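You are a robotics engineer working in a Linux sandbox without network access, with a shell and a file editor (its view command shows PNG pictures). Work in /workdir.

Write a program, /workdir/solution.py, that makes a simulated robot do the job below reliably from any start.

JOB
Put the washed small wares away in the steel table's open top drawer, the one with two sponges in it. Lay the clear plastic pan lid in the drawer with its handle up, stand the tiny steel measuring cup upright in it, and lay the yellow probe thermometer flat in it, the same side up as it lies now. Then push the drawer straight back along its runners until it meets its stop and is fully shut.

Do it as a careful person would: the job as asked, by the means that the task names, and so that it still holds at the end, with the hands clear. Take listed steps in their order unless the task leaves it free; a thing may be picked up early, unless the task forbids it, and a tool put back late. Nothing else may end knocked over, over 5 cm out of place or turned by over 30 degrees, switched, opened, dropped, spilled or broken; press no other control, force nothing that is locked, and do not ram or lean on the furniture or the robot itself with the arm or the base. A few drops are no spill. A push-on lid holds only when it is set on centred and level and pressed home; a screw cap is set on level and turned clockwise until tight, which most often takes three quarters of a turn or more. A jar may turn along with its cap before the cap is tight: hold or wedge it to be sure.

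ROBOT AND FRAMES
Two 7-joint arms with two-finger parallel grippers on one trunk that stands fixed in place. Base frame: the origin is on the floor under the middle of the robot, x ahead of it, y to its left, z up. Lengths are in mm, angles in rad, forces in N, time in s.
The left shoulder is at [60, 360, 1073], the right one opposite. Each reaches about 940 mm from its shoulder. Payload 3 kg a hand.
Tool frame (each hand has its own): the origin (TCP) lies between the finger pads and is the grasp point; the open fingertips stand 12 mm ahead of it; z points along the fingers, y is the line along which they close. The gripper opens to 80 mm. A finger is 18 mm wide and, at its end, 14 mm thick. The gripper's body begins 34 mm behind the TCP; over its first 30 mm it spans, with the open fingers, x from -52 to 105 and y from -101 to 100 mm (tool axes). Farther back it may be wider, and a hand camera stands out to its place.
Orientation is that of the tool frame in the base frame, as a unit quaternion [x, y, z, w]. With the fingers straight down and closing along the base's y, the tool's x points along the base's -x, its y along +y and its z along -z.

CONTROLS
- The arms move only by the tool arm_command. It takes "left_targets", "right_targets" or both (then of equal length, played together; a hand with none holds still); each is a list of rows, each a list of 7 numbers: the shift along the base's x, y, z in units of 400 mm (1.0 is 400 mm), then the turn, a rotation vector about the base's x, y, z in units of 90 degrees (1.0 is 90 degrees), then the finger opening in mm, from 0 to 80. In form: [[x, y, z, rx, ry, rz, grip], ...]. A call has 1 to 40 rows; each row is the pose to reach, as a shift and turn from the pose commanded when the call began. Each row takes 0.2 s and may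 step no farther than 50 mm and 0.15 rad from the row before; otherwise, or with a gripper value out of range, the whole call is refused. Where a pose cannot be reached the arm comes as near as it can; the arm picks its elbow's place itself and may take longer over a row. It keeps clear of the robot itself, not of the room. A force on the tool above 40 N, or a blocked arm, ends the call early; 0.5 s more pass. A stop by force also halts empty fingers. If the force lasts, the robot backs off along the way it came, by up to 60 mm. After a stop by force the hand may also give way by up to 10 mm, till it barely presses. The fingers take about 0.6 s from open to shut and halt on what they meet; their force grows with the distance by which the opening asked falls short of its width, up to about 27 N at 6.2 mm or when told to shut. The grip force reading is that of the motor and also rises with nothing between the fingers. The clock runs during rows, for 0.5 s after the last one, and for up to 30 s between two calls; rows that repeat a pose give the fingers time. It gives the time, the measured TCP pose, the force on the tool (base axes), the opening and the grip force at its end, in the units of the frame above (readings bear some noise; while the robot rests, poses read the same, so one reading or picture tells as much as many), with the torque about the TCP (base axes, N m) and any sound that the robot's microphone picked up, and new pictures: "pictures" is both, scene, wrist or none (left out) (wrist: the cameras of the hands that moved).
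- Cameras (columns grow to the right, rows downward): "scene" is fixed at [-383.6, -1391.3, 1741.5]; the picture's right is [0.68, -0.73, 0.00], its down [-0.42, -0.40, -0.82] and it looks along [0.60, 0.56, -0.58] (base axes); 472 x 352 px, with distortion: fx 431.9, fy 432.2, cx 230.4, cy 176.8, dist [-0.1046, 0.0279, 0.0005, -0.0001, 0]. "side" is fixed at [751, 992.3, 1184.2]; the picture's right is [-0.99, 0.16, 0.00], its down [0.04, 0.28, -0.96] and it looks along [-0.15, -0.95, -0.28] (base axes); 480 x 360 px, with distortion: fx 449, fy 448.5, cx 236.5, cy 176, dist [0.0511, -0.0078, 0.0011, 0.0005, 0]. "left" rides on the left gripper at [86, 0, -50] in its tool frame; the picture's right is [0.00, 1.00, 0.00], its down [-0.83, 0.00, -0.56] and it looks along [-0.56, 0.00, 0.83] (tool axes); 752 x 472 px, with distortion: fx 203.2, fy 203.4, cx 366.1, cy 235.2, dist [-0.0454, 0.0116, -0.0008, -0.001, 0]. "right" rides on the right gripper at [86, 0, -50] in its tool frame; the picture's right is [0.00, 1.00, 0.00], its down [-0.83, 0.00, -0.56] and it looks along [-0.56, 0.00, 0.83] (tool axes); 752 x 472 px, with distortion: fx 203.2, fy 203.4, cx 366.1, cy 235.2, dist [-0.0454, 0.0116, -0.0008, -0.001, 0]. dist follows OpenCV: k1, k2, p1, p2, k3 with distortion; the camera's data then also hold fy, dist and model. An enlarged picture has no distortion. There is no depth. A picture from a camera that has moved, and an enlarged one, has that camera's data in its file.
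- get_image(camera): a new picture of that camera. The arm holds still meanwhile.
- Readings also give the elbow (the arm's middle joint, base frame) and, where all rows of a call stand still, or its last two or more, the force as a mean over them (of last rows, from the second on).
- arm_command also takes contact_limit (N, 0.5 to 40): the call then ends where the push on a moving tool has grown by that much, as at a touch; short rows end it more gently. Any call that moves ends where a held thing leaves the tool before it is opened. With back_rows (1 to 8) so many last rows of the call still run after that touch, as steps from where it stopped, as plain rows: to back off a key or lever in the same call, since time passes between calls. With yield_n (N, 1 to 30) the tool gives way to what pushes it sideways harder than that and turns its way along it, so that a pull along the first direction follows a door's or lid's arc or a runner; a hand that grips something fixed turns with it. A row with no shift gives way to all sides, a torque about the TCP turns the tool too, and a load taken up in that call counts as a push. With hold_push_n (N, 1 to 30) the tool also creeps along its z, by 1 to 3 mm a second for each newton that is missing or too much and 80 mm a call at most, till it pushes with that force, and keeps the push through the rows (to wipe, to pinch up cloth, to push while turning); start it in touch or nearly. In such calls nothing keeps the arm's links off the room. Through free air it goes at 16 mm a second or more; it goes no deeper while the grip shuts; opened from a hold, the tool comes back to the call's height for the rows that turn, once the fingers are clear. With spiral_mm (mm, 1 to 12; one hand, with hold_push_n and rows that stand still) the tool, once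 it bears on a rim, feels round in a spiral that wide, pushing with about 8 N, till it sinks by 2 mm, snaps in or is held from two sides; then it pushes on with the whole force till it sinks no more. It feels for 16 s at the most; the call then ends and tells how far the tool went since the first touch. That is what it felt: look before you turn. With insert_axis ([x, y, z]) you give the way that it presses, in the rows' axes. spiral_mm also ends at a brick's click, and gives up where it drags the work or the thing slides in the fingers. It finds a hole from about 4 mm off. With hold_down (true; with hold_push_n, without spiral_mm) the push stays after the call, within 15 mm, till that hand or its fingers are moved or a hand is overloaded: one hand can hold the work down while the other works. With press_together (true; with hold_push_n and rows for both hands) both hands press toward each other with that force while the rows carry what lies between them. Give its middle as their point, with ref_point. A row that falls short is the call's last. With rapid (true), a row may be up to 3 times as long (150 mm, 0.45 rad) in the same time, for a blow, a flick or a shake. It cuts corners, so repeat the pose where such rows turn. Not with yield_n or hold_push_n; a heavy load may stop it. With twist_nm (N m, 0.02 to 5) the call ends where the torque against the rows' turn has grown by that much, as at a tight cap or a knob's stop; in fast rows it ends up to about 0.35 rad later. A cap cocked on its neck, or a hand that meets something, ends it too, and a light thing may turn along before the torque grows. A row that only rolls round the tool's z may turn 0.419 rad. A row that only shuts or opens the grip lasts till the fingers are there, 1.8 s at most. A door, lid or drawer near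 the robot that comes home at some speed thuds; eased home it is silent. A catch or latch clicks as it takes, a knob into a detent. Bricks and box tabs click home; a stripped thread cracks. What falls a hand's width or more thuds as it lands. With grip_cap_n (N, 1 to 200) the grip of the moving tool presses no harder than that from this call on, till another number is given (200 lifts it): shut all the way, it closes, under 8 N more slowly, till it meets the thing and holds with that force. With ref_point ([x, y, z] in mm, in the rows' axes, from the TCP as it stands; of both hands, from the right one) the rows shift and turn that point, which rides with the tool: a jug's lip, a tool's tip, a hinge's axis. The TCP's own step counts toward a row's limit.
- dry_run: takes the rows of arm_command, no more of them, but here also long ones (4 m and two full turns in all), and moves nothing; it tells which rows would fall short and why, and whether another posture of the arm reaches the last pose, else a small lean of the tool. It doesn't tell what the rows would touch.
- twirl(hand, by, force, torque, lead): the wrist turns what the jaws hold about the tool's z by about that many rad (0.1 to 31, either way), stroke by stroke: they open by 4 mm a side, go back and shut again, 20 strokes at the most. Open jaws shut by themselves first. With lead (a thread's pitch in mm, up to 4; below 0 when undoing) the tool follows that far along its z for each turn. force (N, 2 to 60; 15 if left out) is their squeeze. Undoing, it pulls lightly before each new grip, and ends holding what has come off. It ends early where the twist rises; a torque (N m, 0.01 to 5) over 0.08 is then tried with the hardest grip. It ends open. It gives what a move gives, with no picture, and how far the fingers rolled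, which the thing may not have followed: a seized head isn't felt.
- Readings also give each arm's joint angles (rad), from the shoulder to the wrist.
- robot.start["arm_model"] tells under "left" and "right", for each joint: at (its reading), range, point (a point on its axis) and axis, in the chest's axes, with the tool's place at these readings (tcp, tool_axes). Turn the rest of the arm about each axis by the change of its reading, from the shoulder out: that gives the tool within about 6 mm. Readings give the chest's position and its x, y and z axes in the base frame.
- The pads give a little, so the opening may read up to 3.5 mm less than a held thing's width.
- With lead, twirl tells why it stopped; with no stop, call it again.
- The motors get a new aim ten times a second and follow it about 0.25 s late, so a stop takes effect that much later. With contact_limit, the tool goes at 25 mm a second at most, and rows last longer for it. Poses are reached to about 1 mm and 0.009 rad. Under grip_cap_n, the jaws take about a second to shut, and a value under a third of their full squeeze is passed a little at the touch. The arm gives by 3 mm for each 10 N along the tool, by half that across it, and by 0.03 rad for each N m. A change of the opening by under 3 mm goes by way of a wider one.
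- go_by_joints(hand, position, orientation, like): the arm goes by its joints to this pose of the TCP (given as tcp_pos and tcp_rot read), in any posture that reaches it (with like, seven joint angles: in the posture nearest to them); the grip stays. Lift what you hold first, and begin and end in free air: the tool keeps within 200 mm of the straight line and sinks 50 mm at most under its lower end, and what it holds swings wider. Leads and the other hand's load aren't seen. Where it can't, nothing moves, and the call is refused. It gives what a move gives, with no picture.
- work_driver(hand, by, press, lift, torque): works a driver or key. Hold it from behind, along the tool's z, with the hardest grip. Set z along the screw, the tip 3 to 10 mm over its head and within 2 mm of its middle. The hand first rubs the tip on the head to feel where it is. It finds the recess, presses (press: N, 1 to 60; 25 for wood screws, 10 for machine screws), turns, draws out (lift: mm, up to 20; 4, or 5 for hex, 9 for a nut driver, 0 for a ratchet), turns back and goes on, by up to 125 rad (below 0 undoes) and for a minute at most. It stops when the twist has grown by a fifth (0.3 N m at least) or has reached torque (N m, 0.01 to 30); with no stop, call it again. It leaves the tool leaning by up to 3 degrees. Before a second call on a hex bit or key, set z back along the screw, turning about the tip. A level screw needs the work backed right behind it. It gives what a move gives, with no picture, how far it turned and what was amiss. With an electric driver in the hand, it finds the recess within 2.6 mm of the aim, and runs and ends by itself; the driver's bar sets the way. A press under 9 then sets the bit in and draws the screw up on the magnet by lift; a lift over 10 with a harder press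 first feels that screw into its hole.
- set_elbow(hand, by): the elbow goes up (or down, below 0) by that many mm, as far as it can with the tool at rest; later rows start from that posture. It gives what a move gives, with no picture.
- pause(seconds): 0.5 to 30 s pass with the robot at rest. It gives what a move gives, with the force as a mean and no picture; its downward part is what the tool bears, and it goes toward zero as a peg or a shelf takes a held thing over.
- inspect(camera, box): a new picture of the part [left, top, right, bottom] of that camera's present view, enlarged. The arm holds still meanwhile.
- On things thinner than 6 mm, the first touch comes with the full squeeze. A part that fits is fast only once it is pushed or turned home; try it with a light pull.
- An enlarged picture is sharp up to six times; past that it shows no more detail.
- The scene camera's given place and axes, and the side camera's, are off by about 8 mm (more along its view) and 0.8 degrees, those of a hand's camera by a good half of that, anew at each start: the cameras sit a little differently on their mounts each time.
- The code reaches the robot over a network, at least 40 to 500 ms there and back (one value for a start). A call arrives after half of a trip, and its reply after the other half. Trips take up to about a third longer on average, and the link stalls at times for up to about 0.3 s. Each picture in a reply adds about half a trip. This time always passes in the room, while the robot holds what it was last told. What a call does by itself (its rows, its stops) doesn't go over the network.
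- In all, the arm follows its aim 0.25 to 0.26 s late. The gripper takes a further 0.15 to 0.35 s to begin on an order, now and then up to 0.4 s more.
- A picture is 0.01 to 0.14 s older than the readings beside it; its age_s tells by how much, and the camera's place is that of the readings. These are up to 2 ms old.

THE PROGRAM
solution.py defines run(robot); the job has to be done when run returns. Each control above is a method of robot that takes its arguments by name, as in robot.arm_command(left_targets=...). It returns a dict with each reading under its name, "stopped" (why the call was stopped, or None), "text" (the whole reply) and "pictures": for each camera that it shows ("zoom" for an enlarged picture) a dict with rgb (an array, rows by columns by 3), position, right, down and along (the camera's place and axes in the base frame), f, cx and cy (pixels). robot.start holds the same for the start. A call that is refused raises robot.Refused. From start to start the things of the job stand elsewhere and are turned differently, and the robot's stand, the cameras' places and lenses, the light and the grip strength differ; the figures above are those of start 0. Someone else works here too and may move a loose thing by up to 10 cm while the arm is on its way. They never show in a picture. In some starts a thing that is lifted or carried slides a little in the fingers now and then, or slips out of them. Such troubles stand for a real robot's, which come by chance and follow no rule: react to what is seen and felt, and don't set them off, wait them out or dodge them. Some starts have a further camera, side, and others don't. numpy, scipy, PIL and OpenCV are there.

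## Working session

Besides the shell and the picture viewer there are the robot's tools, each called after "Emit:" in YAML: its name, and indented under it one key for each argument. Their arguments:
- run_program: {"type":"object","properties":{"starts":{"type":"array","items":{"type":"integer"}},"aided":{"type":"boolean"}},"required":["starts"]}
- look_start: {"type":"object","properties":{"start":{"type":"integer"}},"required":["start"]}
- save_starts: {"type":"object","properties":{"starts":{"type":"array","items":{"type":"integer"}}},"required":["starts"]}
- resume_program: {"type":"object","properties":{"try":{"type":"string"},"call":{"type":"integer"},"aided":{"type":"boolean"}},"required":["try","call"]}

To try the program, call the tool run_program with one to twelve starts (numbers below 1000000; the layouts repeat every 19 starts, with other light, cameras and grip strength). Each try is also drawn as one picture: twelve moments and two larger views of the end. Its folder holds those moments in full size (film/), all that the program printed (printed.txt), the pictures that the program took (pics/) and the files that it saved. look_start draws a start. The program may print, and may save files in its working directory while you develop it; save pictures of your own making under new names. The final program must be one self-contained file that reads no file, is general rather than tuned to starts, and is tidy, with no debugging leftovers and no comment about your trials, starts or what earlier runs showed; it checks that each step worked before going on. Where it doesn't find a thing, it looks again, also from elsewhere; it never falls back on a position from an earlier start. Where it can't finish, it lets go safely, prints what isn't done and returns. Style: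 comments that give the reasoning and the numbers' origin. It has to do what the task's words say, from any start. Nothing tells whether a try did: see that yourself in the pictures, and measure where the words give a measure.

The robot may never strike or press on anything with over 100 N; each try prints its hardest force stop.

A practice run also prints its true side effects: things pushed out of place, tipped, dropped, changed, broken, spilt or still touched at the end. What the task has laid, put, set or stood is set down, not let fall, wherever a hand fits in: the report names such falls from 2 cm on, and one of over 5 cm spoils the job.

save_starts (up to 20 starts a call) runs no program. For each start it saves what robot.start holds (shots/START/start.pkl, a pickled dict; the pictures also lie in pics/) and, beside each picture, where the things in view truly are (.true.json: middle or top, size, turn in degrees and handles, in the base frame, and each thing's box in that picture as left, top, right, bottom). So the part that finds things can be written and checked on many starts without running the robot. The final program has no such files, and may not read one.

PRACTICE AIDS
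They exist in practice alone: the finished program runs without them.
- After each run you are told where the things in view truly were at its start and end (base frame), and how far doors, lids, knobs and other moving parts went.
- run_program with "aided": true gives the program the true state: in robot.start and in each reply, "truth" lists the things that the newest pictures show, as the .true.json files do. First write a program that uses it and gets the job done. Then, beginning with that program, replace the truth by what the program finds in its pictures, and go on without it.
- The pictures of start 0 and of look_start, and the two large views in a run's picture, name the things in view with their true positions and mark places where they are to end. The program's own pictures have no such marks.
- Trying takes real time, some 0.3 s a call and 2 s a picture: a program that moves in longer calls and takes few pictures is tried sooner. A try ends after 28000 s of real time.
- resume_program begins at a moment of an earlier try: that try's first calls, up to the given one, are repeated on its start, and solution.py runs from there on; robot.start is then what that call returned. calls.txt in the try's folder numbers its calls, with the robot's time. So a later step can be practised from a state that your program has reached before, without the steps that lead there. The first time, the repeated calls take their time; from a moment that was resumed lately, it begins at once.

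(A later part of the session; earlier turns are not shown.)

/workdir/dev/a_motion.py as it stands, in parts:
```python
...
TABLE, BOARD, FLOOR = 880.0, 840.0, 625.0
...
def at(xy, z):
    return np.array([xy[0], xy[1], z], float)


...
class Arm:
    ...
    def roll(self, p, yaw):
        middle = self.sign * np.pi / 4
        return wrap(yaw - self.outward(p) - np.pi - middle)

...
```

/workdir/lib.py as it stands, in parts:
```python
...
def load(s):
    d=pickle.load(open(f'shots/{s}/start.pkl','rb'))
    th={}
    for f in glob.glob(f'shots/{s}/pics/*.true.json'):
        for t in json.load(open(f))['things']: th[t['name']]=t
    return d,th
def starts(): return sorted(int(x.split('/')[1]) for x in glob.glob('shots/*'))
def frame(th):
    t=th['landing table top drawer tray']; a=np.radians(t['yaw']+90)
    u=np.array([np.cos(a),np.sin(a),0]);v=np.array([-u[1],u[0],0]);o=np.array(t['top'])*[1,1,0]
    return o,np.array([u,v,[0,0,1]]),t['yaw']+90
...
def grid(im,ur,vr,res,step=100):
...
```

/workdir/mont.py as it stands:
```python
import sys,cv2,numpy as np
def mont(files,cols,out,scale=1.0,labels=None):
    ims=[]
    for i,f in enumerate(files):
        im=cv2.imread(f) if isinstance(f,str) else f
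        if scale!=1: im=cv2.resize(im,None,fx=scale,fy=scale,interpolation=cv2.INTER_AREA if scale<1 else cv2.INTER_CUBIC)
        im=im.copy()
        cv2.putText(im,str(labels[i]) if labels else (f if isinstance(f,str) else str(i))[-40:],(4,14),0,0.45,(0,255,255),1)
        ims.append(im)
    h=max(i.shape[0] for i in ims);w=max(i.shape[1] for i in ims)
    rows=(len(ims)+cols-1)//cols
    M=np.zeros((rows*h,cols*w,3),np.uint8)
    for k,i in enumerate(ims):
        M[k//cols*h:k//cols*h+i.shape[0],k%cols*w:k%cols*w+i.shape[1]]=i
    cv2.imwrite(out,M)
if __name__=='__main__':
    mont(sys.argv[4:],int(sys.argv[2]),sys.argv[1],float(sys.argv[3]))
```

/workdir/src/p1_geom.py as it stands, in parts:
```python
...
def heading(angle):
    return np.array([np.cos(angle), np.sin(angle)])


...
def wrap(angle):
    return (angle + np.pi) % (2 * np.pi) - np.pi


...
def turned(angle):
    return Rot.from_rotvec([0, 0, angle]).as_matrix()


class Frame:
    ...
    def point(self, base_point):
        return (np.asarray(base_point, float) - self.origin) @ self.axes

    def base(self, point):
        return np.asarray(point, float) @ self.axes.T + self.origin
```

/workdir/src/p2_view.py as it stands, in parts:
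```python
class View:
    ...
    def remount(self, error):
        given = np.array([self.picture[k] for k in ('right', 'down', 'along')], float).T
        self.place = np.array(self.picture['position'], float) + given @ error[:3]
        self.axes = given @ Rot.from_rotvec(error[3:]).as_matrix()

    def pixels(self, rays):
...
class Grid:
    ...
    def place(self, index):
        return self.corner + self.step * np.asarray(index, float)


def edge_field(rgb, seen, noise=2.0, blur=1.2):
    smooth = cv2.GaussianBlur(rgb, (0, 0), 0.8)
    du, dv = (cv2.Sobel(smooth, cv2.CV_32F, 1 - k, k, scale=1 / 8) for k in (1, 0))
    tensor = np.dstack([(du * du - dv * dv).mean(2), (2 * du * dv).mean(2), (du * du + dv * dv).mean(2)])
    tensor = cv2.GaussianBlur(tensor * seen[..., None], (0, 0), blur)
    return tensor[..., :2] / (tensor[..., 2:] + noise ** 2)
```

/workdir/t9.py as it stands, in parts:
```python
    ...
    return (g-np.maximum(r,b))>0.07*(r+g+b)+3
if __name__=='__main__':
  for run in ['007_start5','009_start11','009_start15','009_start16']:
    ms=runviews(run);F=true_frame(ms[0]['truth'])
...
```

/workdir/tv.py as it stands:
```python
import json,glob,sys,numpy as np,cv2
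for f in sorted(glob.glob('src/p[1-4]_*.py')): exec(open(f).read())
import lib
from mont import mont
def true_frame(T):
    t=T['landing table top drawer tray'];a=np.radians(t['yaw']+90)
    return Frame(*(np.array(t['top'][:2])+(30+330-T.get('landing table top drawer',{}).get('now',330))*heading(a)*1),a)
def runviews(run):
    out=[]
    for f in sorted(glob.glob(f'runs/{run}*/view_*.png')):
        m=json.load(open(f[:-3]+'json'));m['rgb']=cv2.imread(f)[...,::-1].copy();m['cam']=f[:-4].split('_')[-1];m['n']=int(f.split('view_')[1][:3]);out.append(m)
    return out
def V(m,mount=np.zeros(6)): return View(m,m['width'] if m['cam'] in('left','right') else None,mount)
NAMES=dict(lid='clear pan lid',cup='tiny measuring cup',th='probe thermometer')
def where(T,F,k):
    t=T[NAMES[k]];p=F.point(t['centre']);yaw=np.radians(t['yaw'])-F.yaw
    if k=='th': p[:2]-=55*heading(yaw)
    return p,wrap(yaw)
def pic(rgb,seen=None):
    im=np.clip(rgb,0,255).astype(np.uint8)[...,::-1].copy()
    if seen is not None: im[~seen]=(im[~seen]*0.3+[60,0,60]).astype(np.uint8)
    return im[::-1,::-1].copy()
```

```bash
cd /workdir && cat > src/p3_room.py <<'EOF'


def patches(tint, strong, seen, grid):
    found = []
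    count, labels = cv2.connectedComponents((strong & seen).astype(np.uint8))
    for core in (labels == k for k in range(1, count)):
        if core.sum() * grid.step ** 2 < 400:
            continue
        near = cv2.dilate(core.astype(np.uint8), np.ones((int(8 / grid.step) | 1,) * 2)) > 0
        cells = np.argwhere(near & (tint > 0.5 * np.median(tint[core]))).astype(np.float32)
        middle, sides, angle = cv2.minAreaRect(cells)
        found.append(Patch(grid.place(cells.mean(0)), grid.place(middle), np.radians(angle + 90 * (sides[1] > sides[0])),
                           (max(sides) + 1) * grid.step, (min(sides) + 1) * grid.step, seen[near].all()))
    return found


from collections import namedtuple
Patch = namedtuple('Patch', 'centroid middle yaw length width whole')
SPONGE_TOP = FLOOR + 32


def sponges(view, frame, grid):
    rgb, seen = view.top(frame, grid, SPONGE_TOP)
    green = rgb[..., 1] - np.maximum(rgb[..., 0], rgb[..., 2])
    return [p for p in patches(green, green > 0.06 * rgb.sum(2) + 4, seen, grid)
            if p.whole and 85 < p.length < 120 and 45 < p.width < 78]


def room_bearings(views, frame):
    votes = np.zeros(90)
    for view in views:
        field = edge_field(*view.top(frame, Grid(-450, 450, -450, 450, 4), 793), noise=4.0)
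        angle = np.degrees(np.arctan2(field[..., 1], field[..., 0]) / 2)
        votes += np.bincount(np.rint(angle).astype(int).ravel() % 90, (field ** 2).sum(2).ravel() ** 2, 90)
    votes = sum(np.roll(votes, k) * (3 - abs(k)) for k in range(-2, 3))
    peaks = np.flatnonzero((votes >= np.roll(votes, 1)) & (votes > np.roll(votes, -1)))
    return [np.radians(peak + quarter) for peak in peaks[np.argsort(-votes[peaks])][:2] for quarter in range(0, 360, 90)]
EOF
cat > t12.py <<'EOF'
from tv import *
for s in lib.starts():
    d,T=lib.load(s);F=true_frame(T)
    vs=[View(d['pictures'][c],d[c+'_width']) for c in ('right','left')]
    S=[sponges(v,Frame(),Grid(100,1200,-800,800,3)) for v in vs]
    c=np.mean([p.middle for q in S for p in q],0)
    print(s,[[(F.point(at(p.middle,0))[:2].round().astype(int).tolist(),round(p.length),round(p.width)) for p in q] for q in S],np.degrees(room_bearings(vs,Frame(*c))[::4]).round(),round(np.degrees(F.yaw)%90))
EOF
time python3 t12.py
```

```text
0 [[([-175, 72], 98, 65), ([-175, 172], 98, 60)], [([-170, 70], 96, 60), ([-170, 170], 96, 60)]] [45.  0.] 45
1 [[([-173, 68], 98, 60), ([-174, 169], 96, 58)], [([-173, 74], 98, 62), ([-174, 174], 96, 60)]] [46.  2.] 45
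2 [[([-164, 65], 101, 56), ([-164, 166], 96, 62)], [([-165, 70], 98, 60), ([-165, 168], 98, 58)]] [45. 73.] 45
3 [[([-183, 77], 101, 60), ([-183, 180], 101, 62)], [([-168, 70], 98, 60), ([-168, 168], 98, 60)]] [45.  7.] 45
4 [[([-172, 75], 101, 60), ([-172, 176], 101, 62)], [([-169, 78], 98, 58), ([-169, 179], 98, 60)]] [45. 89.] 45
5 [[([-166, 78], 101, 58), ([-166, 181], 101, 60)], [([-169, 72], 103, 62), ([-169, 173], 103, 60)]] [45.  2.] 45
6 [[([-170, 64], 101, 58), ([-169, 162], 98, 60)], [([-171, 72], 98, 62), ([-171, 172], 98, 58)]] [45. 26.] 45
7 [[([-168, 88], 103, 62), ([-168, 191], 103, 65)], [([-170, 72], 98, 60), ([-170, 173], 98, 62)]] [45. 61.] 45
8 [[([-172, 66], 98, 58), ([-172, 164], 98, 60)], [([-165, 73], 96, 56), ([-165, 174], 96, 58)]] [45. 79.] 45
9 [[([-175, 71], 101, 62), ([-176, 172], 103, 60)], [([-172, 75], 100, 59), ([-172, 175], 98, 58)]] [45. 76.] 45
10 [[([-175, 67], 98, 60), ([-174, 168], 96, 58)], [([-168, 74], 96, 58), ([-167, 174], 94, 58)]] [45.  3.] 45
11 [[([-172, 68], 101, 57), ([-172, 170], 98, 62)], [([-172, 71], 94, 60), ([-174, 170], 96, 58)]] [46. 85.] 45
12 [[([-171, 64], 98, 62), ([-171, 163], 98, 62)], [([-169, 66], 98, 58), ([-169, 167], 98, 60)]] [45.  3.] 45
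13 [[([-172, 71], 98, 62), ([-172, 172], 98, 60)], [([-173, 72], 96, 60), ([-173, 173], 96, 58)]] [45. 13.] 45
14 [[([-168, 75], 98, 60), ([-168, 176], 100, 63)], [([-170, 74], 98, 58), ([-170, 172], 98, 60)]] [45. 63.] 45
15 [[([-177, 68], 99, 60), ([-177, 166], 99, 57)], []] [ 0. 71.] 0
16 [[([-169, 70], 99, 56), ([-169, 173], 98, 60)], [([-175, 68], 103, 62), ([-176, 170], 101, 62)]] [45. 65.] 45
17 [[([-174, 71], 96, 60), ([-175, 175], 98, 60)], [([-170, 64], 96, 58), ([-170, 162], 96, 60)]] [45. 86.] 45
18 [[([-182, 176], 96, 60), ([-182, 75], 96, 57)], [([-177, 72], 99, 57), ([-180, 172], 99, 60)]] [ 0. 46.] 0
19 [[([-163, 76], 99, 65), ([-165, 176], 98, 60)], [([-167, 67], 98, 58), ([-168, 165], 96, 58)]] [46.  0.] 45
20 [[([-172, 85], 96, 65), ([-173, 186], 98, 62)], [([-167, 78], 98, 62), ([-168, 176], 96, 60)]] [45.  1.] 45
21 [[([-172, 73], 98, 58), ([-173, 174], 101, 60)], [([-170, 76], 98, 60), ([-170, 178], 98, 60)]] [45. 74.] 45
22 [[([-168, 64], 98, 56), ([-165, 165], 98, 62)], [([-170, 78], 94, 58), ([-169, 180], 96, 58)]] [45. 86.] 45
23 [[([-169, 64], 98, 58), ([-168, 162], 96, 60)], [([-172, 75], 101, 60), ([-173, 175], 98, 60)]] [45.  4.] 45
24 [[([-169, 81], 103, 58), ([-169, 186], 103, 60)], [([-164, 76], 101, 62), ([-165, 177], 98, 60)]] [45. 61.] 45
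25 [[([-167, 69], 94, 60), ([-169, 164], 94, 65)], [([-170, 65], 96, 60), ([-168, 163], 97, 62)]] [45. 89.] 45
26 [[([-163, 70], 101, 60), ([-163, 172], 101, 60)], [([-169, 69], 96, 58), ([-167, 168], 96, 60)]] [45. 57.] 45
27 [[([-171, 67], 101, 58), ([-171, 167], 101, 58)], [([-171, 70], 96, 60), ([-171, 170], 96, 60)]] [45. 76.] 45
28 [[([-176, 58], 98, 60), ([-176, 156], 98, 58)], [([-168, 71], 94, 58), ([-168, 169], 94, 58)]] [45. 76.] 45
29 [[([-167, 80], 98, 60), ([-167, 180], 98, 58)], [([-175, 73], 98, 60), ([-175, 175], 98, 60)]] [45. 68.] 45
30 [[([-170, 66], 98, 58), ([-171, 164], 96, 56)], [([-164, 73], 98, 60), ([-162, 173], 98, 60)]] [45. 85.] 45
31 [[([-165, 59], 98, 58), ([-165, 159], 98, 62)], [([-168, 72], 96, 58), ([-169, 170], 94, 58)]] [45. 83.] 45
32 [[([-177, 72], 101, 60), ([-178, 171], 98, 58)], [([-174, 70], 99, 60), ([-173, 172], 96, 60)]] [45.  9.] 45
33 [[([-171, 77], 101, 65), ([-172, 176], 98, 60)], [([-164, 72], 101, 60), ([-164, 174], 101, 60)]] [45. 73.] 45
34 [[([-166, 79], 96, 57), ([-164, 182], 96, 60)], [([-160, 70], 96, 63), ([-159, 170], 99, 60)]] [ 0. 71.] 0
35 [[([-172, 78], 101, 58), ([-171, 180], 98, 58)], [([-166, 68], 96, 58), ([-165, 169], 95, 59)]] [45. 61.] 45
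36 [[([-159, 82], 96, 60), ([-160, 182], 98, 62)], [([-167, 59], 98, 58), ([-166, 160], 96, 60)]] [45. 23.] 45
37 [[([-172, 76], 96, 60), ([-174, 176], 99, 60)], [([-171, 168], 99, 57), ([-168, 70], 99, 60)]] [ 0. 43.] 0
1000 [[([-176, 82], 105, 60), ([-176, 186], 101, 65)], [([-168, 71], 101, 60), ([-168, 172], 96, 58)]] [45.  3.] 45
real	0m8.730s
user	0m8.589s
sys	0m0.393s
```

```bash
cd /workdir && cat >> src/p3_room.py <<'EOF'


def mount_error(views, frame):
    sights = []
    for view in views:
        view.remount(np.zeros(6))
        for patch in sponges(view, frame, Grid(-400, 60, -280, 280, 1.0)):
            sights.append((view, (frame.base(at(patch.centroid, SPONGE_TOP)) - view.place) @ view.axes, patch.centroid))
    pairs = [(i, j) for i, a in enumerate(sights) for j, b in enumerate(sights[:i]) if np.linalg.norm(a[2] - b[2]) < 35]

    def misfit(error):
        spots = []
        for view, ray, _ in sights:
            view.remount(error)
            ray = view.axes @ ray
            spots.append((view.place + ray * (SPONGE_TOP - view.place[2]) / ray[2])[:2])
        return np.concatenate([spots[i] - spots[j] for i, j in pairs] + [error[:3] / 4.5, error[3:] / 0.008])

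    return least_squares(misfit, np.zeros(6), x_scale=[1, 1, 1, 0.002, 0.002, 0.002], loss='soft_l1', f_scale=2).x
EOF
cat > t13.py <<'EOF'
from tv import *
RUNS=['007_start5','009_start11','009_start15','009_start16']
def calib(run):
    ms=runviews(run);F=true_frame(ms[0]['truth'])
    vs=[V(m) for m in ms if m['cam']=='right' and m['n']<8]
    return ms,F,mount_error(vs,F)
if __name__=='__main__':
  rows=[]
  for run in RUNS:
    ms,F,e=calib(run);print(run,e[:3].round(1),np.degrees(e[3:]).round(2),[p.centroid.round(1) for p in sponges(V(ms[4],e),F,Grid(-400,60,-280,280,1.))])
    for n in (1,4,5,6,7,8):
        v=V(ms[n],e);row=[]
        for z,g,ax in ((793,Grid(-280,-30,220,280,.5),0),(793,Grid(-280,-30,-280,-220,.5),0),(880,Grid(-30,30,-280,250,.5),1),(880,Grid(20,300,-330,-270,.5),0),(823,Grid(-350,-290,-250,250,.5),1),(793,Grid(-330,-270,-230,230,.5),1)):
            rgb,seen=v.top(F,g,z);w=seen[...,None].astype(float)
            prof=(rgb*w).sum(ax)/np.maximum(w.sum(ax),1)
            im=np.repeat(np.clip(prof,0,255).astype(np.uint8)[None,:,::-1],24,0);im=cv2.resize(im,None,fx=2,fy=1)
            for k in range(0,241,40): im[:4,k]=(0,0,255)
            row+=[im,np.zeros((24,6,3),np.uint8)]
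        rows.append(np.hstack(row))
    rows.append(np.zeros((10,rows[0].shape[1],3),np.uint8))
  cv2.imwrite('v/a.png',np.vstack(rows))
EOF
python3 t13.py
```

```text
007_start5 [ 2.6 -5.3  1.4] [0.21 0.02 0.23] [array([-169.2,   74.1]), array([-169.2,  173.8])]
009_start11 [ 8.6 -3.7 -3.6] [-0.35 -0.52  0.43] [array([-169.8,   76. ]), array([-169.8,  175.9])]
009_start15 [-1.   3.6  6. ] [-0.12  0.29  0.27] [array([-170.2,   71.2])]
009_start16 [  0.5   0.6 -14.2] [-0.35 -0.52 -0.37] [array([-170.6,   78.7]), array([-170.5,  179.5])]
```

View /workdir/v/a.png

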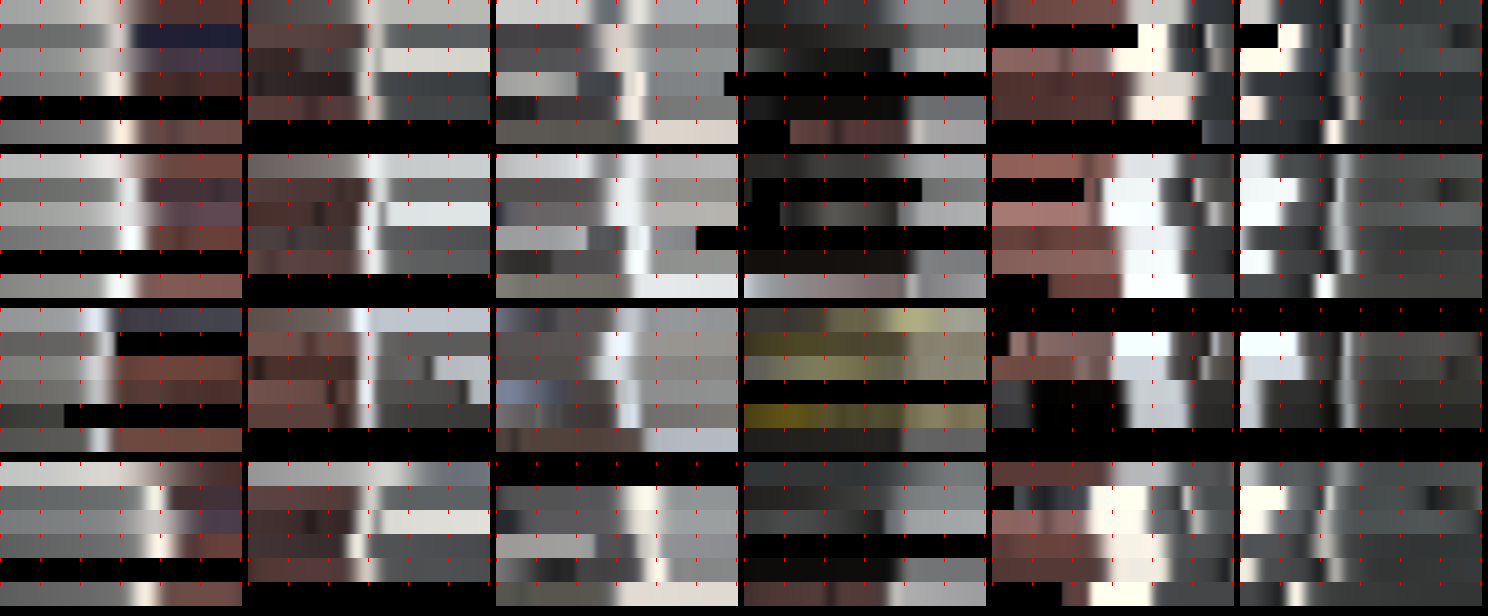

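```bash
cd /workdir && python3 - <<'EOF'
s=open('src/p3_room.py').read()
s=s[:s.index('def mount_error')]
s+='''WALL_TOP, PANEL_TOP, HALF_WIDTH = 793.0, 823.0, 249.5
EDGE_SHEEN, PANEL_SHUT = 3.0, 17.0


def ridges(view, frame, across, low, high, span, z, flank):
    limits = [(low - flank, high + flank), span][::1 - 2 * across]
    rgb, seen = view.top(frame, Grid(*limits[0], *limits[1], 1.0), z)
    white = cv2.GaussianBlur(np.moveaxis(rgb.min(2), across, 0), (0, 0), flank / 5)
    seen = np.moveaxis(seen, across, 0)
    rise = white[flank:-flank] - np.maximum(white[:-2 * flank], white[2 * flank:])
    return (np.tanh(rise / 40) * (seen[:-2 * flank] & seen[2 * flank:])).mean(1)


def rough_room(views):
    found = [[p.middle for p in sponges(view, Frame(), Grid(0, 1200, -900, 900, 3))] for view in views]
    pairs = [np.mean(f, 0) for f in found if len(f) == 2 and np.linalg.norm(f[0] - f[1]) < 450]
    if not pairs:
        return None
    middle = np.median(pairs, 0)

    def scan(frame, *line):
        return sum(maximum_filter1d(ridges(view, frame, *line), 17) for view in views) / len(views)

    def peak(values):
        values = uniform_filter1d(values, 11)
        return values.max(), np.argmax(values)

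    best = (0.15, None)
    for yaw in room_bearings(views, Frame(*middle)):
        if heading(yaw) @ middle < 0:
            continue
        frame = Frame(*middle, yaw)
        walls = scan(frame, 1, -470, 470, (-60, 60), WALL_TOP, 8)
        width = int(2 * HALF_WIDTH)
        wall_score, k = peak(np.minimum(walls[:-width], walls[width:]) * 0.5 + (walls[:-width] + walls[width:]) / 4)
        v = k - 470 + HALF_WIDTH
        edge_score, edge = peak(scan(frame, 0, 0, 420, (v - 200, v + 200), TABLE, 10))
        panel_score, panel = peak(scan(frame, 0, -450, -30, (v - 200, v + 200), PANEL_TOP, 16))
        score = (wall_score + edge_score + panel_score) / 3
        if DEBUG: print('   ',round(np.degrees(yaw)),np.round([wall_score,edge_score,panel_score],2))
        if score > best[0]:
            u = edge - EDGE_SHEEN
            best = (score, (Frame(*frame.base([u, v, 0])[:2], yaw), u + PANEL_SHUT - (panel - 450)))
    return best[1]


def fit_room(views, frame, opening, mount=np.zeros(6)):
    lines, spots = [], []
    for view in views:
        view.remount(mount)
        sight = lambda p: (frame.base(p) - view.place) @ view.axes
        along_u, along_v = np.linspace(60 - opening, -30, 4), np.linspace(-240, 240, 7)
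        for across, place, moves, cuts, z, flank in ((1, HALF_WIDTH, 0, along_u, WALL_TOP, 7), (1, -HALF_WIDTH, 0, along_u, WALL_TOP, 7),
                                                     (0, EDGE_SHEEN, 0, along_v, TABLE, 9), (0, PANEL_SHUT, 1, along_v, PANEL_TOP, 16)):
            for span in zip(cuts, cuts[1:]):
                low = place - moves * opening - 20
                profile = ridges(view, frame, across, low, low + 40, span, z, flank)
                if profile.max() > 0.3:
                    crest = np.flatnonzero(profile > 0.8 * profile.max())
                    point = at([low + crest.mean(), np.mean(span)][::1 - 2 * across], z)
                    lines.append((view, sight(point), z, across, place, moves))
        spots += [(view, sight(at(p.centroid, SPONGE_TOP)), p.centroid) for p in sponges(view, frame, Grid(-opening, 60, -280, 280, 1.0))]
    twins = [(a, b) for i, a in enumerate(spots) for b in spots[:i] if np.linalg.norm(a[2] - b[2]) < 35]

    def misfit(x):
        room = Frame(*x[:3])
        for view in views:
            view.remount(x[4:])

        def hit(view, ray, z):
            ray = view.axes @ ray
            return room.point(view.place + ray * (z - view.place[2]) / ray[2])[:2]

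        return np.concatenate([[hit(view, ray, z)[across] - place + moves * x[3] for view, ray, z, across, place, moves in lines],
                               *[hit(*a[:2], SPONGE_TOP) - hit(*b[:2], SPONGE_TOP) for a, b in twins],
                               x[4:7] / 4.5, x[7:] / 0.008])

    fit = least_squares(misfit, [*frame.origin[:2], frame.yaw, opening, *mount], loss='soft_l1',
                        x_scale=[1, 1, 0.002, 1, 1, 1, 1, 0.002, 0.002, 0.002])
    agree = [line[2:] for line, off in zip(lines, fit.fun) if abs(off) < 3]
    sound = len(set(agree)) == 4 and len(agree) > max(20, 0.7 * len(lines))
    if DEBUG: print('   fit',len(lines),len(agree),len(twins),'rms',np.sqrt(np.mean(np.minimum(fit.fun**2,9))).round(2),{k[2:]:np.round(np.median([o for l,o in zip(lines,fit.fun) if l[2:]==k]),1) for k in set(agree)})
    return Frame(*fit.x[:3]), fit.x[3], fit.x[4:], sound
'''
s=s.replace("from collections import namedtuple\n","from collections import namedtuple\nfrom scipy.ndimage import maximum_filter1d, uniform_filter1d\nDEBUG=False\n")
open('src/p3_room.py','w').write(s)
EOF
cat > t14.py <<'EOF'
import tv
from tv import *
def err(F,G): return F.point(G.origin)[:2].round(1),round(np.degrees(wrap(G.yaw-F.yaw)),2)
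for s in lib.starts():
    d,T=lib.load(s);F=true_frame(T)
    vs=[View(d['pictures'][c],d[c+'_width']) for c in ('right','left')]
    tv.DEBUG=s in(0,15,16)
    r=rough_room(vs)
    print(s,r and (*err(F,r[0]),round(r[1])))
tv.DEBUG=True
for run in ['007_start5','009_start11','009_start15','009_start16']:
    ms=runviews(run);F=true_frame(ms[0]['truth'])
    G,op=rough_room([V(ms[1]),V(ms[2])]);e=np.zeros(6)
    vs=[V(m) for m in ms[4:8]]
    for it in range(2):
        G,op,e,ok=fit_room(vs,G,op,e)
        print(run,*err(F,G),round(op,1),e[:3].round(1),np.degrees(e[3:]).round(2),ok)
EOF
time python3 t14.py | sed 's/array//g; s/np.float64//g'
```

```text
    45 [0.22 0.18 0.14]
    315 [0.42 0.52 0.88]
    0 [-0.06 -0.01  0.02]
    90 [-0.01 -0.01 -0.16]
0 (([-2.7, -1.6]), (0.0), 334)
1 (([-2.6,  2.9]), (1.0), 328)
2 (([ 1.9, -4.2]), (0.0), 325)
3 (([-5.5, -3.4]), (0.0), 330)
4 (([-3.8, -3.3]), (0.0), 332)
5 (([ 5.6, -3.4]), (0.0), 337)
6 (([ 0.7, -0.1]), (0.0), 330)
7 (([2. , 8.2]), (0.0), 334)
8 (([-1.8, -1.8]), (0.0), 331)
9 (([-1.4, -2.2]), (0.0), 335)
10 (([-3.6, -7.5]), (0.0), 334)
11 (([-1.3, -2.2]), (1.0), 329)
12 (([ -1. , -11.8]), (0.0), 329)
13 (([ 0.7, -0.3]), (0.0), 332)
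14 (([0.4, 1.1]), (0.0), 328)
    0 [0.26 0.67 0.16]
    90 [0.08 0.14 0.14]
    71 [ 0.   -0.03 -0.07]
    341 [-0.02 -0.01  0.  ]
15 (([-6. , -0.5]), (0.0), 237)
    45 [0.18 0.27 0.21]
    315 [0.53 0.43 0.93]
    65 [-0.03 -0.02 -0.08]
    335 [-0.03 -0.01  0.  ]
16 (([ -6.8, -11.4]), (0.0), 325)
17 (([-11.4,  -7.6]), (0.0), 325)
18 (([-6.5,  3. ]), (0.0), 240)
19 (([ 3.5, -1.1]), (1.0), 328)
20 (([-1.,  7.]), (0.0), 329)
21 (([ 4. , -0.8]), (0.0), 337)
22 (([  2.2, 273.7]), (0.0), 332)
23 (([-0.7,  4.5]), (0.0), 328)
24 (([2.7, 2.9]), (0.0), 331)
25 (([ -5.4, -23.2]), (0.0), 323)
26 (([-0.6, -4.1]), (0.0), 326)
27 (([ 1.3, -5.5]), (0.0), 330)
28 (([-3.8, -1.7]), (0.0), 323)
29 (([ 3.9, -0.8]), (0.0), 338)
30 (([2.1, 2.5]), (0.0), 331)
31 (([-3.6,  2. ]), (0.0), 323)
32 (([-4.7,  1.8]), (0.0), 335)
33 (([ 8.2, -1.1]), (0.0), 342)
34 (([ 6.4, -5.2]), (0.0), 289)
35 (([ -2.4, -19.5]), (0.0), 330)
36 (([4.2, 7.1]), (0.0), 334)
37 (([-1.6,  1.6]), (0.0), 249)
1000 (([-1.6,  0.8]), (0.0), 335)
    45 [0.21 0.27 0.2 ]
    315 [0.42 0.49 0.99]
    2 [-0.04  0.01 -0.02]
    92 [-0.02 -0.01 -0.14]
   fit 39 38 6 rms 1.14 {(3.0, 0): (0.1), (17.0, 1): (-0.1), (249.5, 0): (0.2), (-249.5, 0): (-0.1)}
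007_start5 [ 1.2 -0.2] 0.0 329.0 [-0.  -4.   0.2] [0.25 0.32 0.12] True
   fit 40 39 6 rms 1.11 {(3.0, 0): (0.0), (17.0, 1): (-0.0), (249.5, 0): (0.0), (-249.5, 0): (-0.2)}
007_start5 [ 1.  -0.1] 0.03 329.0 [-0.4 -3.9  0.3] [0.25 0.38 0.08] True
    46 [0.2  0.23 0.16]
    316 [0.55 0.48 0.96]
    85 [-0.03 -0.02 -0.17]
    355 [-0.05 -0.    0.01]
   fit 47 44 6 rms 1.1 {(3.0, 0): (0.0), (17.0, 1): (-0.0), (249.5, 0): (0.1), (-249.5, 0): (0.1)}
009_start11 [-0.2  2.2] 0.33 329.1 [ 4.4 -3.  -3.1] [-0.3   0.07  0.09] True
   fit 46 43 6 rms 1.12 {(3.0, 0): (0.0), (17.0, 1): (-0.1), (249.5, 0): (0.1), (-249.5, 0): (0.1)}
009_start11 [-0.5  2.3] 0.42 328.7 [ 4.2 -3.1 -3.1] [-0.31  0.1   0.06] True
    0 [0.26 0.67 0.16]
    90 [0.08 0.14 0.14]
    71 [ 0.   -0.03 -0.07]
    341 [-0.02 -0.01  0.  ]
   fit 36 35 7 rms 0.77 {(3.0, 0): (0.0), (17.0, 1): (-0.2), (249.5, 0): (-0.0), (-249.5, 0): (-0.1)}
009_start15 [ 2.5 -3.2] -0.53 257.3 [-0.9  5.9  3.3] [-0.03  0.08  0.63] True
   fit 37 36 7 rms 0.78 {(3.0, 0): (-0.0), (17.0, 1): (-0.1), (249.5, 0): (-0.1), (-249.5, 0): (-0.0)}
009_start15 [ 2.4 -3. ] -0.43 259.7 [-1.   5.7  3.2] [-0.05  0.12  0.59] True
    45 [0.18 0.27 0.21]
    315 [0.53 0.43 0.93]
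    65 [-0.03 -0.02 -0.08]
    335 [-0.03 -0.01  0.  ]
   fit 47 47 6 rms 1.01 {(3.0, 0): (0.0), (17.0, 1): (0.2), (249.5, 0): (0.2), (-249.5, 0): (0.0)}
009_start16 [1.5 0.3] -0.23 329.9 [-3.6  0.3 -7.5] [-0.25 -0.24 -0.09] True
   fit 48 48 6 rms 1.03 {(3.0, 0): (0.1), (17.0, 1): (0.4), (249.5, 0): (-0.1), (-249.5, 0): (-0.1)}
009_start16 [1.3 0.6] -0.19 329.7 [-3.6  0.2 -7.6] [-0.26 -0.21 -0.14] True
real	0m38.924s
user	0m34.147s
sys	0m2.869s
```

```bash
cd /workdir && cat >> tv.py <<'EOF'
import pickle,os
def calibrated(run):
    ms=runviews(run);f=f'v/cal_{run}.pkl'
    if not os.path.exists(f):
        sv=[m for m in ms if m['cam']=='right' and m['n']>1][:4] if 'survey' in ms[5]['label'] else [m for m in ms if m['cam']=='right' and 'find_room' in m['label']]
        vs=[V(m) for m in sv]
        G,op=rough_room(vs);e=np.zeros(6);print('rough',true_frame(ms[0]['truth']).point(G.origin).round(1),op)
        for it in range(2): G,op,e,ok=fit_room(vs,G,op,e)
        pickle.dump((G.origin,G.yaw,op,e),open(f,'wb'))
    o,y,op,e=pickle.load(open(f,'rb'))
    return ms,Frame(o[0],o[1],y),e
EOF
cat > t15.py <<'EOF'
from tv import *
ims=[];lab=[]
def show(run,n,k,z,half,step):
    ms,F,e=calibrated(run);m=ms[n];p,y=where(m['truth'],F,k)
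    G=Frame(*F.base(p)[:2],F.yaw+(y if k!='cup' else 0))
    im=pic(*V(m,e).top(G,Grid(-half,half,-half,half,step),z));c=im.shape[0]//2
    for t in range(-half//10*10,half,10): 
        q=int(c-t/step);cv2.line(im,(0,q),(10 if t%50==0 else 4,q),(0,255,255));cv2.line(im,(q,im.shape[0]-1),(q,im.shape[0]-(10 if t%50==0 else 4)),(0,255,255))
    cv2.circle(im,(c,c),2,(0,0,255),-1)
    ims.append(im);lab.append(f'{run[4:]} {n} z{z}')
for a in [('009_start16',9),('009_start16',10),('009_start16',11),('009_start11',10)]: show(*a,'lid',844,110,0.6)
for a in [('009_start16',8,'cup',920),('009_start16',18,'cup',920),('009_start16',19,'cup',920),('009_start16',24,'cup',665)]: show(*a,55,0.3)
for a in [('009_start16',8,'th',898),('009_start16',27,'th',898),('009_start16',28,'th',898),('009_start16',34,'th',643)]: show(*a,165,0.9)
mont(ims,4,'v/a.png',1,lab)
EOF
python3 t15.py
```

```text
rough [-4.1 -3.9  0. ] 321.0
rough [-3.4  3.8  0. ] 323.0
```

View /workdir/v/a.png

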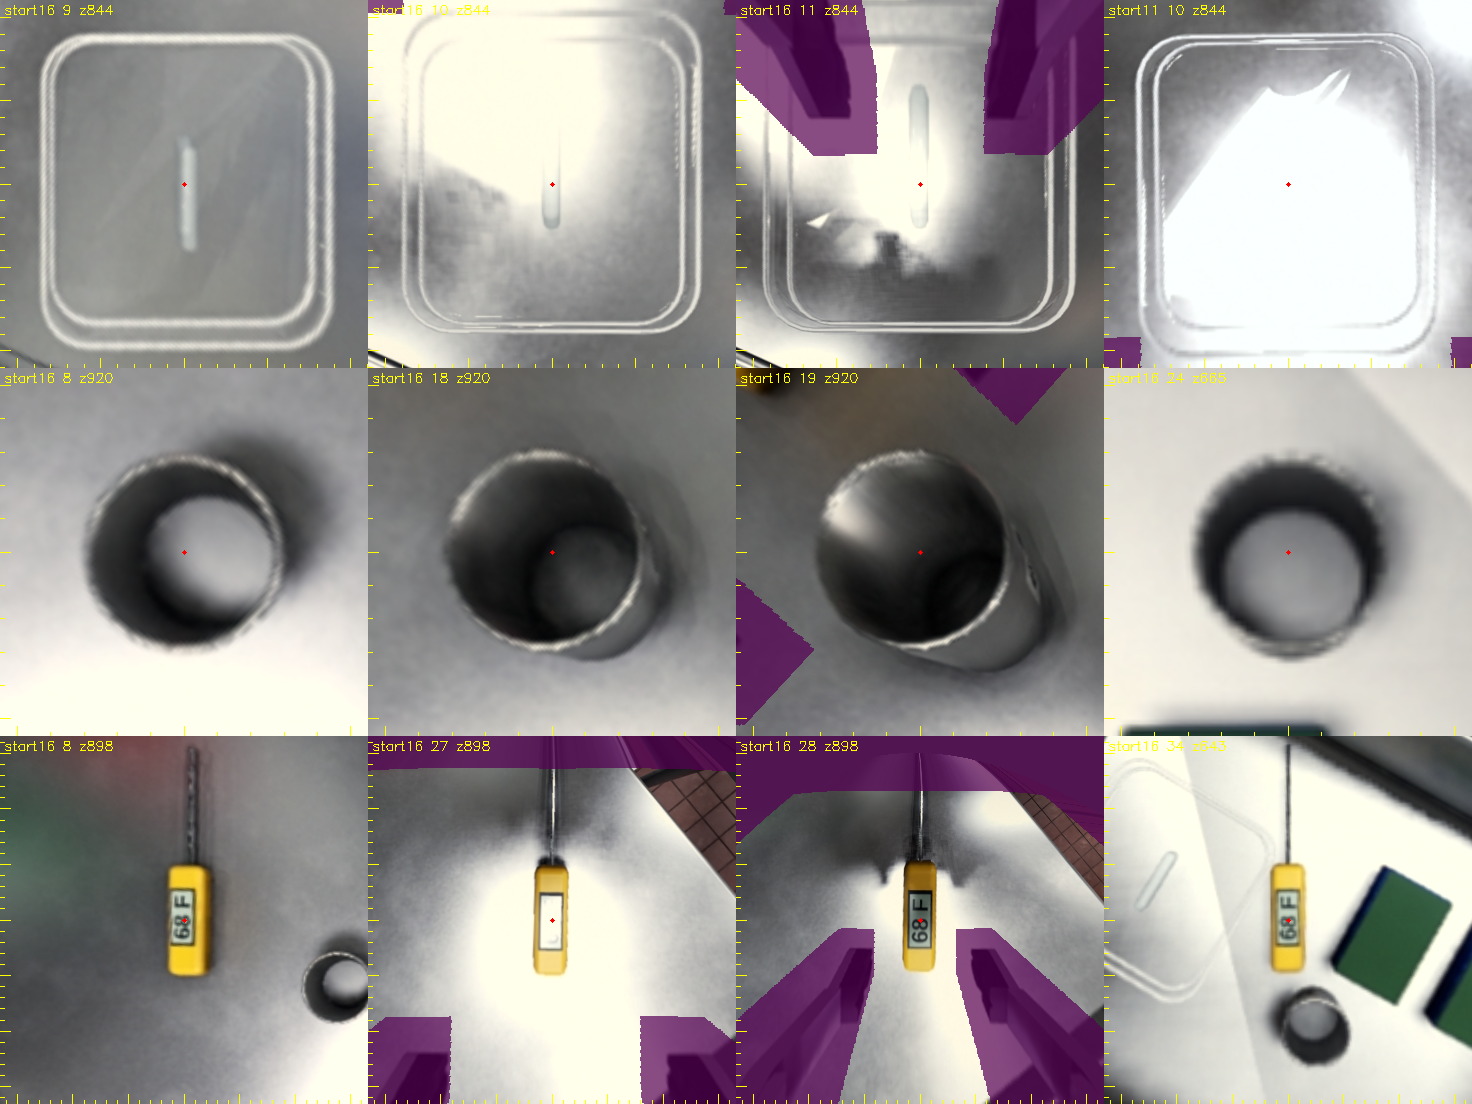

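```bash
cd /workdir && cat > t16.py <<'EOF'
from tv import *
from scipy.optimize import minimize
from scipy.ndimage import map_coordinates
def rr(a,b,r,n=96):
    t=np.arange(n)*2*np.pi/n+0.01;pts=[]
    for ang in np.arange(4)*np.pi/2:
        aa,bb=(a,b) if round(ang/(np.pi/2))%2==0 else (b,a)
        R=turned(ang)[:2,:2]
        pts+=[R@[aa,y] for y in np.linspace(-bb+r,bb-r,14)]
        pts+=[R@([aa-r,bb-r]+r*heading(q)) for q in np.linspace(0.2,1.37,5)]
    return np.array(pts)
D=[]
for run,ns in (('009_start16',(9,10,11)),('009_start11',(9,10,11)),('009_start15',(9,10,12,13))):
    ms,F,e=calibrated(run)
    for n in ns:
        m=ms[n];p,y=where(m['truth'],F,'lid');v=V(m,e);G=Frame(*F.base(p)[:2],F.yaw+y)
        g=v.rgb.mean(2);r=cv2.GaussianBlur(g,(0,0),1.2)-cv2.GaussianBlur(g,(0,0),3.5)
        if abs(p[2]-852)<2: D.append((v,G,np.tanh(r/15)*v.usable))
def sc(x):
    P=np.c_[rr(*x[:3]),np.full(76,x[3])];s=0
    for v,G,r in D:
        uv=v.pixels((G.base(P)-v.place)@v.axes).astype(float);s+=map_coordinates(r,uv.T[::-1],order=1).mean()
    return -s/len(D)
for x0 in ([86,80,20,854],[84,77,18,843]):
    o=minimize(sc,x0,method='Powell',bounds=[(a-4,a+4) for a in x0]);print(len(D),o.x.round(1),o.fun)
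EOF
python3 t16.py
```

```text
rough [ 1.  -3.1  0. ] 331.0
10 [ 85.1  83.5  19.  853.3] -0.27179104
10 [ 83.4  79.4  22.  840.3] -0.2609306
```

```bash
cd /workdir && cat >> t16.py <<'EOF'
def sc2(x,d,z1,z2):
    v,G,r=d;s=0
    for a,b,rad,z in ((x[3],x[4],20,z1),(x[5],x[6],17,z2)):
        P=np.c_[rr(a,b,rad)@turned(x[2]/100)[:2,:2].T+x[:2],np.full(76,z)]
        uv=v.pixels((G.base(P)-v.place)@v.axes).astype(float);s+=map_coordinates(r,uv.T[::-1],order=1).mean()
    return -s
from scipy.optimize import differential_evolution
for z1,z2 in ((851,841),(853,842),(855,843)):
  print(z1,z2)
  for d in D[:7]:
    o=differential_evolution(sc2,[(-5,5),(-5,5),(-2,2),(85,92),(79,86),(81,88),(74,80)],args=(d,z1,z2),seed=0,maxiter=25,popsize=8,polish=True);print(o.x.round(1),round(o.fun,2),d[1].point(d[0].place).round())
EOF
python3 t16.py
```

```text
10 [ 85.1  83.5  19.  853.3] -0.27179104
10 [ 83.4  79.4  22.  840.3] -0.2609306
851 841
[ 0.   0.9  0.2 89.7 82.6 84.9 77.8] -1.62 [ 181.   86. 1164.]
[-0.5 -4.6  0.1 87.6 79.2 87.7 74.1] -0.78 [ -98.   -4. 1031.]
[-2.4 -1.7 -0.6 86.  83.2 85.  78.7] -0.59 [-100.   -5.  952.]
[-0.7 -0.8  0.9 89.9 82.5 84.3 77.9] -1.22 [  42. -127. 1162.]
[ 4.1  3.5  1.9 85.5 80.1 84.9 77. ] -0.75 [ 102.   -4. 1025.]
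[ 1.6 -0.6  1.9 87.7 85.7 87.5 79.8] -0.75 [ 99.  -4. 950.]
[ 4.4  0.1 -0.8 90.5 81.8 84.3 78.3] -1.02 [  85. -114. 1147.]
853 842
[ 0.9  1.2  0.7 88.9 82.5 84.3 78. ] -1.66 [ 181.   86. 1164.]
[-1.5 -4.5  0.2 86.9 79.5 86.7 74.5] -0.77 [ -98.   -4. 1031.]
[-1.4 -1.5 -1.2 87.3 82.  86.3 78.9] -0.59 [-100.   -5.  952.]
[-0.6 -1.5  0.8 89.5 81.8 83.8 78. ] -1.24 [  42. -127. 1162.]
[ 4.1  2.   0.7 85.3 81.9 85.1 77.3] -0.78 [ 102.   -4. 1025.]
[ 2.3 -0.5  2.  87.1 84.1 86.4 80. ] -0.87 [ 99.  -4. 950.]
[ 4.8 -0.7 -1.1 89.7 81.1 84.  77.7] -1.03 [  85. -114. 1147.]
855 843
[ 1.9  1.6  0.6 88.2 82.1 84.2 78. ] -1.67 [ 181.   86. 1164.]
[-2.5 -4.   0.8 86.2 79.1 85.5 74.7] -0.76 [ -98.   -4. 1031.]
[ 0.3  1.2  1.  85.4 82.7 83.7 79.1] -0.64 [-100.   -5.  952.]
[-0.3 -2.1  1.4 88.8 81.4 83.9 77.7] -1.27 [  42. -127. 1162.]
[ 4.   2.8  1.2 85.7 79.7 84.9 76.9] -0.75 [ 102.   -4. 1025.]
[ 3.7 -0.6  1.8 86.  82.4 85.2 79.1] -0.88 [ 99.  -4. 950.]
[ 4.8 -1.  -0.5 89.  80.7 83.6 77.2] -1.02 [  85. -114. 1147.]
```

```bash
cd /workdir && cat > src/p4_find.py <<'EOF'


Sighting = namedtuple('Sighting', 'place yaw ground score')


def rounded_outline(half_length, half_width, rounding, spacing=3.0):
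    rows = []
    for quarter, (a, b) in enumerate([(half_length, half_width), (half_width, half_length)] * 2):
        side = [(a, y, 0.0) for y in np.arange(rounding - b, b - rounding, spacing)]
        arc = [(*(np.array([a, b]) - rounding + rounding * heading(t)), t) for t in np.arange(0, np.pi / 2, spacing / rounding)]
        rows += [(*(turned(quarter * np.pi / 2) @ [x, y, 0])[:2], normal + quarter * np.pi / 2) for x, y, normal in side + arc]
    return np.array(rows)


LID_SHAPE = [(14.0, 0.4, rounded_outline(88, 81.5, 20)), (3.0, 0.35, rounded_outline(84, 77.5, 17)),
             (20.0, 0.25, rounded_outline(27, 4.5, 4.5, 2.0))]
CUP_SHAPE = [(40.0, 1.0, rounded_outline(29.3, 29.3, 29.3, 1.0))]


def match(views, frame, shape, ground, area, step, yaws, noise):
    pad = int(max(np.hypot(*outline[:, :2].T).max() for *_, outline in shape) / step) + 2
    grid = Grid(*(np.array(area) + pad * step * np.array([-1, 1, -1, 1])), step)
    layers = []
    for height, *_ in shape:
        tops = [view.top(frame, grid, ground + height) for view in views]
        count = sum(seen.astype(np.float32) for _, seen in tops)
        layers.append(sum(edge_field(rgb, seen, noise) for rgb, seen in tops) / np.maximum(count, 1)[..., None])
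    best = Sighting(None, 0.0, ground, -1.0)
    for yaw in yaws:
        score = 0
        for layer, (_, weight, outline) in zip(layers, shape):
            kernel = np.zeros((2 * pad + 1, 2 * pad + 1, 2), np.float32)
            cells = np.rint(outline[:, :2] @ turned(yaw)[:2, :2].T / step).astype(int) + pad
            np.add.at(kernel, tuple(cells.T), heading(2 * (outline[:, 2] + yaw)).T * weight / len(outline))
            score = score + cv2.matchTemplate(layer, kernel, cv2.TM_CCORR)
        if score.max() > best.score:
            best = Sighting(grid.place(np.add(np.unravel_index(score.argmax(), score.shape), pad)), yaw, ground, score.max())
    return best


def around(place, reach):
    return (place[0] - reach, place[0] + reach, place[1] - reach, place[1] + reach)


def find_lid(views, frame, ground, area):
    rough = match(views, frame, LID_SHAPE, ground, area, 3.0, np.radians(np.arange(0, 180, 4)), 2.0)
    yaws = rough.yaw + np.radians([quarter + k for quarter in (0, 90) for k in range(-4, 5)])
    return match(views, frame, LID_SHAPE, ground, around(rough.place, 12), 1.0, yaws, 1.0)


def find_cup(views, frame, ground, area):
    rough = match(views, frame, CUP_SHAPE, ground, area, 2.0, [0.0], 4.0)
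    return match(views, frame, CUP_SHAPE, ground, around(rough.place, 6), 1.0, [0.0], 2.5)
EOF
cat > t17.py <<'EOF'
from tv import *
import time
AREAS={840:(170,660,-930,-480),880:(20,480,-290,220),625:(-290,120,-230,230)}
def ground_of(k,m):
    t=m['truth'][NAMES[k]];z=t['foot_top_z'][0]
    for g in AREAS:
        if abs(z-g)<2.5: return g
if __name__=='__main__':
 for k,f in (('lid',find_lid),('cup',find_cup)):
  for run in sys.argv[1:]:
    ms,F,e=calibrated(run);o=[];neg=[]
    for m in ms[3:]:
        if m['cam']!='right': continue
        g=ground_of(k,m);v=V(m,e);p,y=where(m['truth'],F,k)
        vis=g and v.top(F,Grid(*around(p,60 if k=='lid' else 25),5),p[2])[1].mean()>0.6 and np.linalg.norm(F.point(v.place)-p)<520 and NAMES[k] in m['fresh']
        if vis:
            s=f([v],F,g,AREAS[g]);o.append(f"{m['n']}:{g}:{s.score:.2f}({(s.place-p[:2])[0]:.0f},{(s.place-p[:2])[1]:.0f}"+(f",{np.degrees(wrap(2*(s.yaw-y))/2):.0f})" if k=='lid' else ')'))
        if m['n']%3==0:
          for g2 in AREAS:
            if g2!=g and (g or m['width']>70): neg.append(f([v],F,g2,AREAS[g2]).score)
    print(k,run,*o,'| neg',np.sort(neg)[-4:].round(2))
EOF
time python3 t17.py 007_start5 009_start11 009_start15 009_start16
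```

```text
rough [4.3 5.3 0. ] 335.0
lid 007_start5 9:840:0.91(-2,2,0) 10:840:0.30(-97,-53,12) 11:840:0.70(-2,1,-2) 12:840:0.94(-0,-0,0) 13:840:0.73(-0,-0,1) 16:625:0.72(0,-2,-1) 17:625:0.71(-1,-2,0) 18:625:0.54(-125,273,0) 26:625:0.37(-128,228,-1) 27:625:0.61(-1,-4,-2) 28:625:0.75(0,-1,0) 30:625:0.35(176,39,-42) 32:625:0.39(81,303,-46) 33:625:0.30(76,265,46) 34:625:0.40(-110,174,4) 35:625:0.35(-153,296,-8) 36:625:0.39(-126,240,1) 37:625:0.51(-113,165,4) | neg [0.34 0.36 0.38 0.53]
lid 009_start11 9:840:0.80(-2,-1,-1) 10:840:0.65(-1,0,0) 11:840:0.56(-1,0,-1) 15:625:0.70(-1,-0,-2) 16:625:0.75(1,0,1) 17:625:0.87(-2,0,0) | neg [0.39 0.41 0.41 0.52]
lid 009_start15 9:840:0.69(-4,1,0) 10:840:0.39(-85,104,-45) 11:840:0.59(-1,-2,-2) 12:840:0.36(-67,-110,-74) 13:840:0.56(-7,-1,-2) 14:840:0.92(5,-2,-1) 15:840:0.72(2,-2,-1) 19:625:0.72(0,-2,-1) 20:625:0.73(5,-4,-1) 21:625:0.91(-1,-5,0) 23:625:0.33(84,-102,-87) 24:625:0.27(94,-86,-65) 25:625:0.44(42,-117,-89) 26:625:0.26(42,-24,69) 27:625:0.27(19,-17,71) 28:625:0.27(27,-20,75) 29:625:0.59(-3,-6,-1) 32:625:0.91(-2,-4,0) 33:625:0.34(-181,244,3) 34:625:0.48(-210,30,-2) 35:625:0.40(-191,244,7) 36:625:0.44(-213,239,-5) 40:625:0.50(-231,237,-2) | neg [0.28 0.29 0.42 0.52]
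lid 009_start16 9:840:0.93(-1,-0,-0) 10:840:0.74(-1,2,-0) 11:840:0.55(2,-0,-2) 13:625:0.58(-79,165,1) 14:625:0.55(-3,2,-0) 15:625:0.62(3,1,-0) 16:625:0.79(1,0,-2) 17:625:0.54(-84,284,2) 21:625:0.91(-0,-1,-2) 23:625:0.66(2,-2,-1) 24:625:0.48(-67,164,3) 30:625:0.91(1,0,-1) 31:625:0.53(1,-3,-0) 32:625:0.63(1,-1,-0) 33:625:0.90(1,-1,-0) 34:625:0.53(-80,169,13) | neg [0.26 0.33 0.38 0.53]
cup 007_start5 8:880:0.78(2,2) 19:880:0.87(-0,-0) 20:880:0.90(-1,-1) 21:880:0.49(-27,204) 22:880:0.93(-3,-1) 23:880:0.85(3,1) 24:880:0.79(6,3) 27:625:0.89(-2,-4) 28:625:0.92(-2,1) 30:625:0.51(236,-41) 32:625:0.61(109,160) 34:625:0.92(-1,-1) 35:625:0.93(-3,5) 36:625:0.92(-1,-1) 37:625:0.94(-1,1) | neg [0.43 0.46 0.51 0.56]
cup 009_start11 8:880:0.82(4,1) 18:880:0.88(-1,-2) 19:880:0.94(-1,1) 20:880:0.44(-3,3) | neg [0.44 0.44 0.55 0.62]
cup 009_start15 8:880:0.85(-7,-3) 22:880:0.89(-4,0) 23:880:0.93(-4,-3) 24:880:0.51(-8,-4) 25:880:0.94(-5,-3) 26:880:0.87(4,1) 27:880:0.79(8,3) 30:625:0.49(9,-0) 31:625:0.83(5,-1) 32:625:0.92(1,-0) 34:625:0.41(-23,-148) 36:625:0.94(-2,-1) 37:625:0.30(2,-77) 38:625:0.50(53,-128) 39:625:0.92(0,-1) 40:625:0.92(-2,-0) | neg [0.41 0.44 0.45 0.45]
cup 009_start16 4:880:0.71(8,-0) 5:880:0.81(8,3) 8:880:0.89(-2,-0) 18:880:0.87(2,4) 19:880:0.87(2,4) 22:625:0.58(6,1) 23:625:0.75(2,0) 24:625:0.93(-3,-1) 30:625:0.42(-95,-211) 32:625:0.46(-154,-80) 33:625:0.62(2,0) 34:625:0.87(-3,-1) | neg [0.4  0.44 0.46 0.46]
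real	2m26.093s
user	2m22.453s
sys	0m0.544s
```

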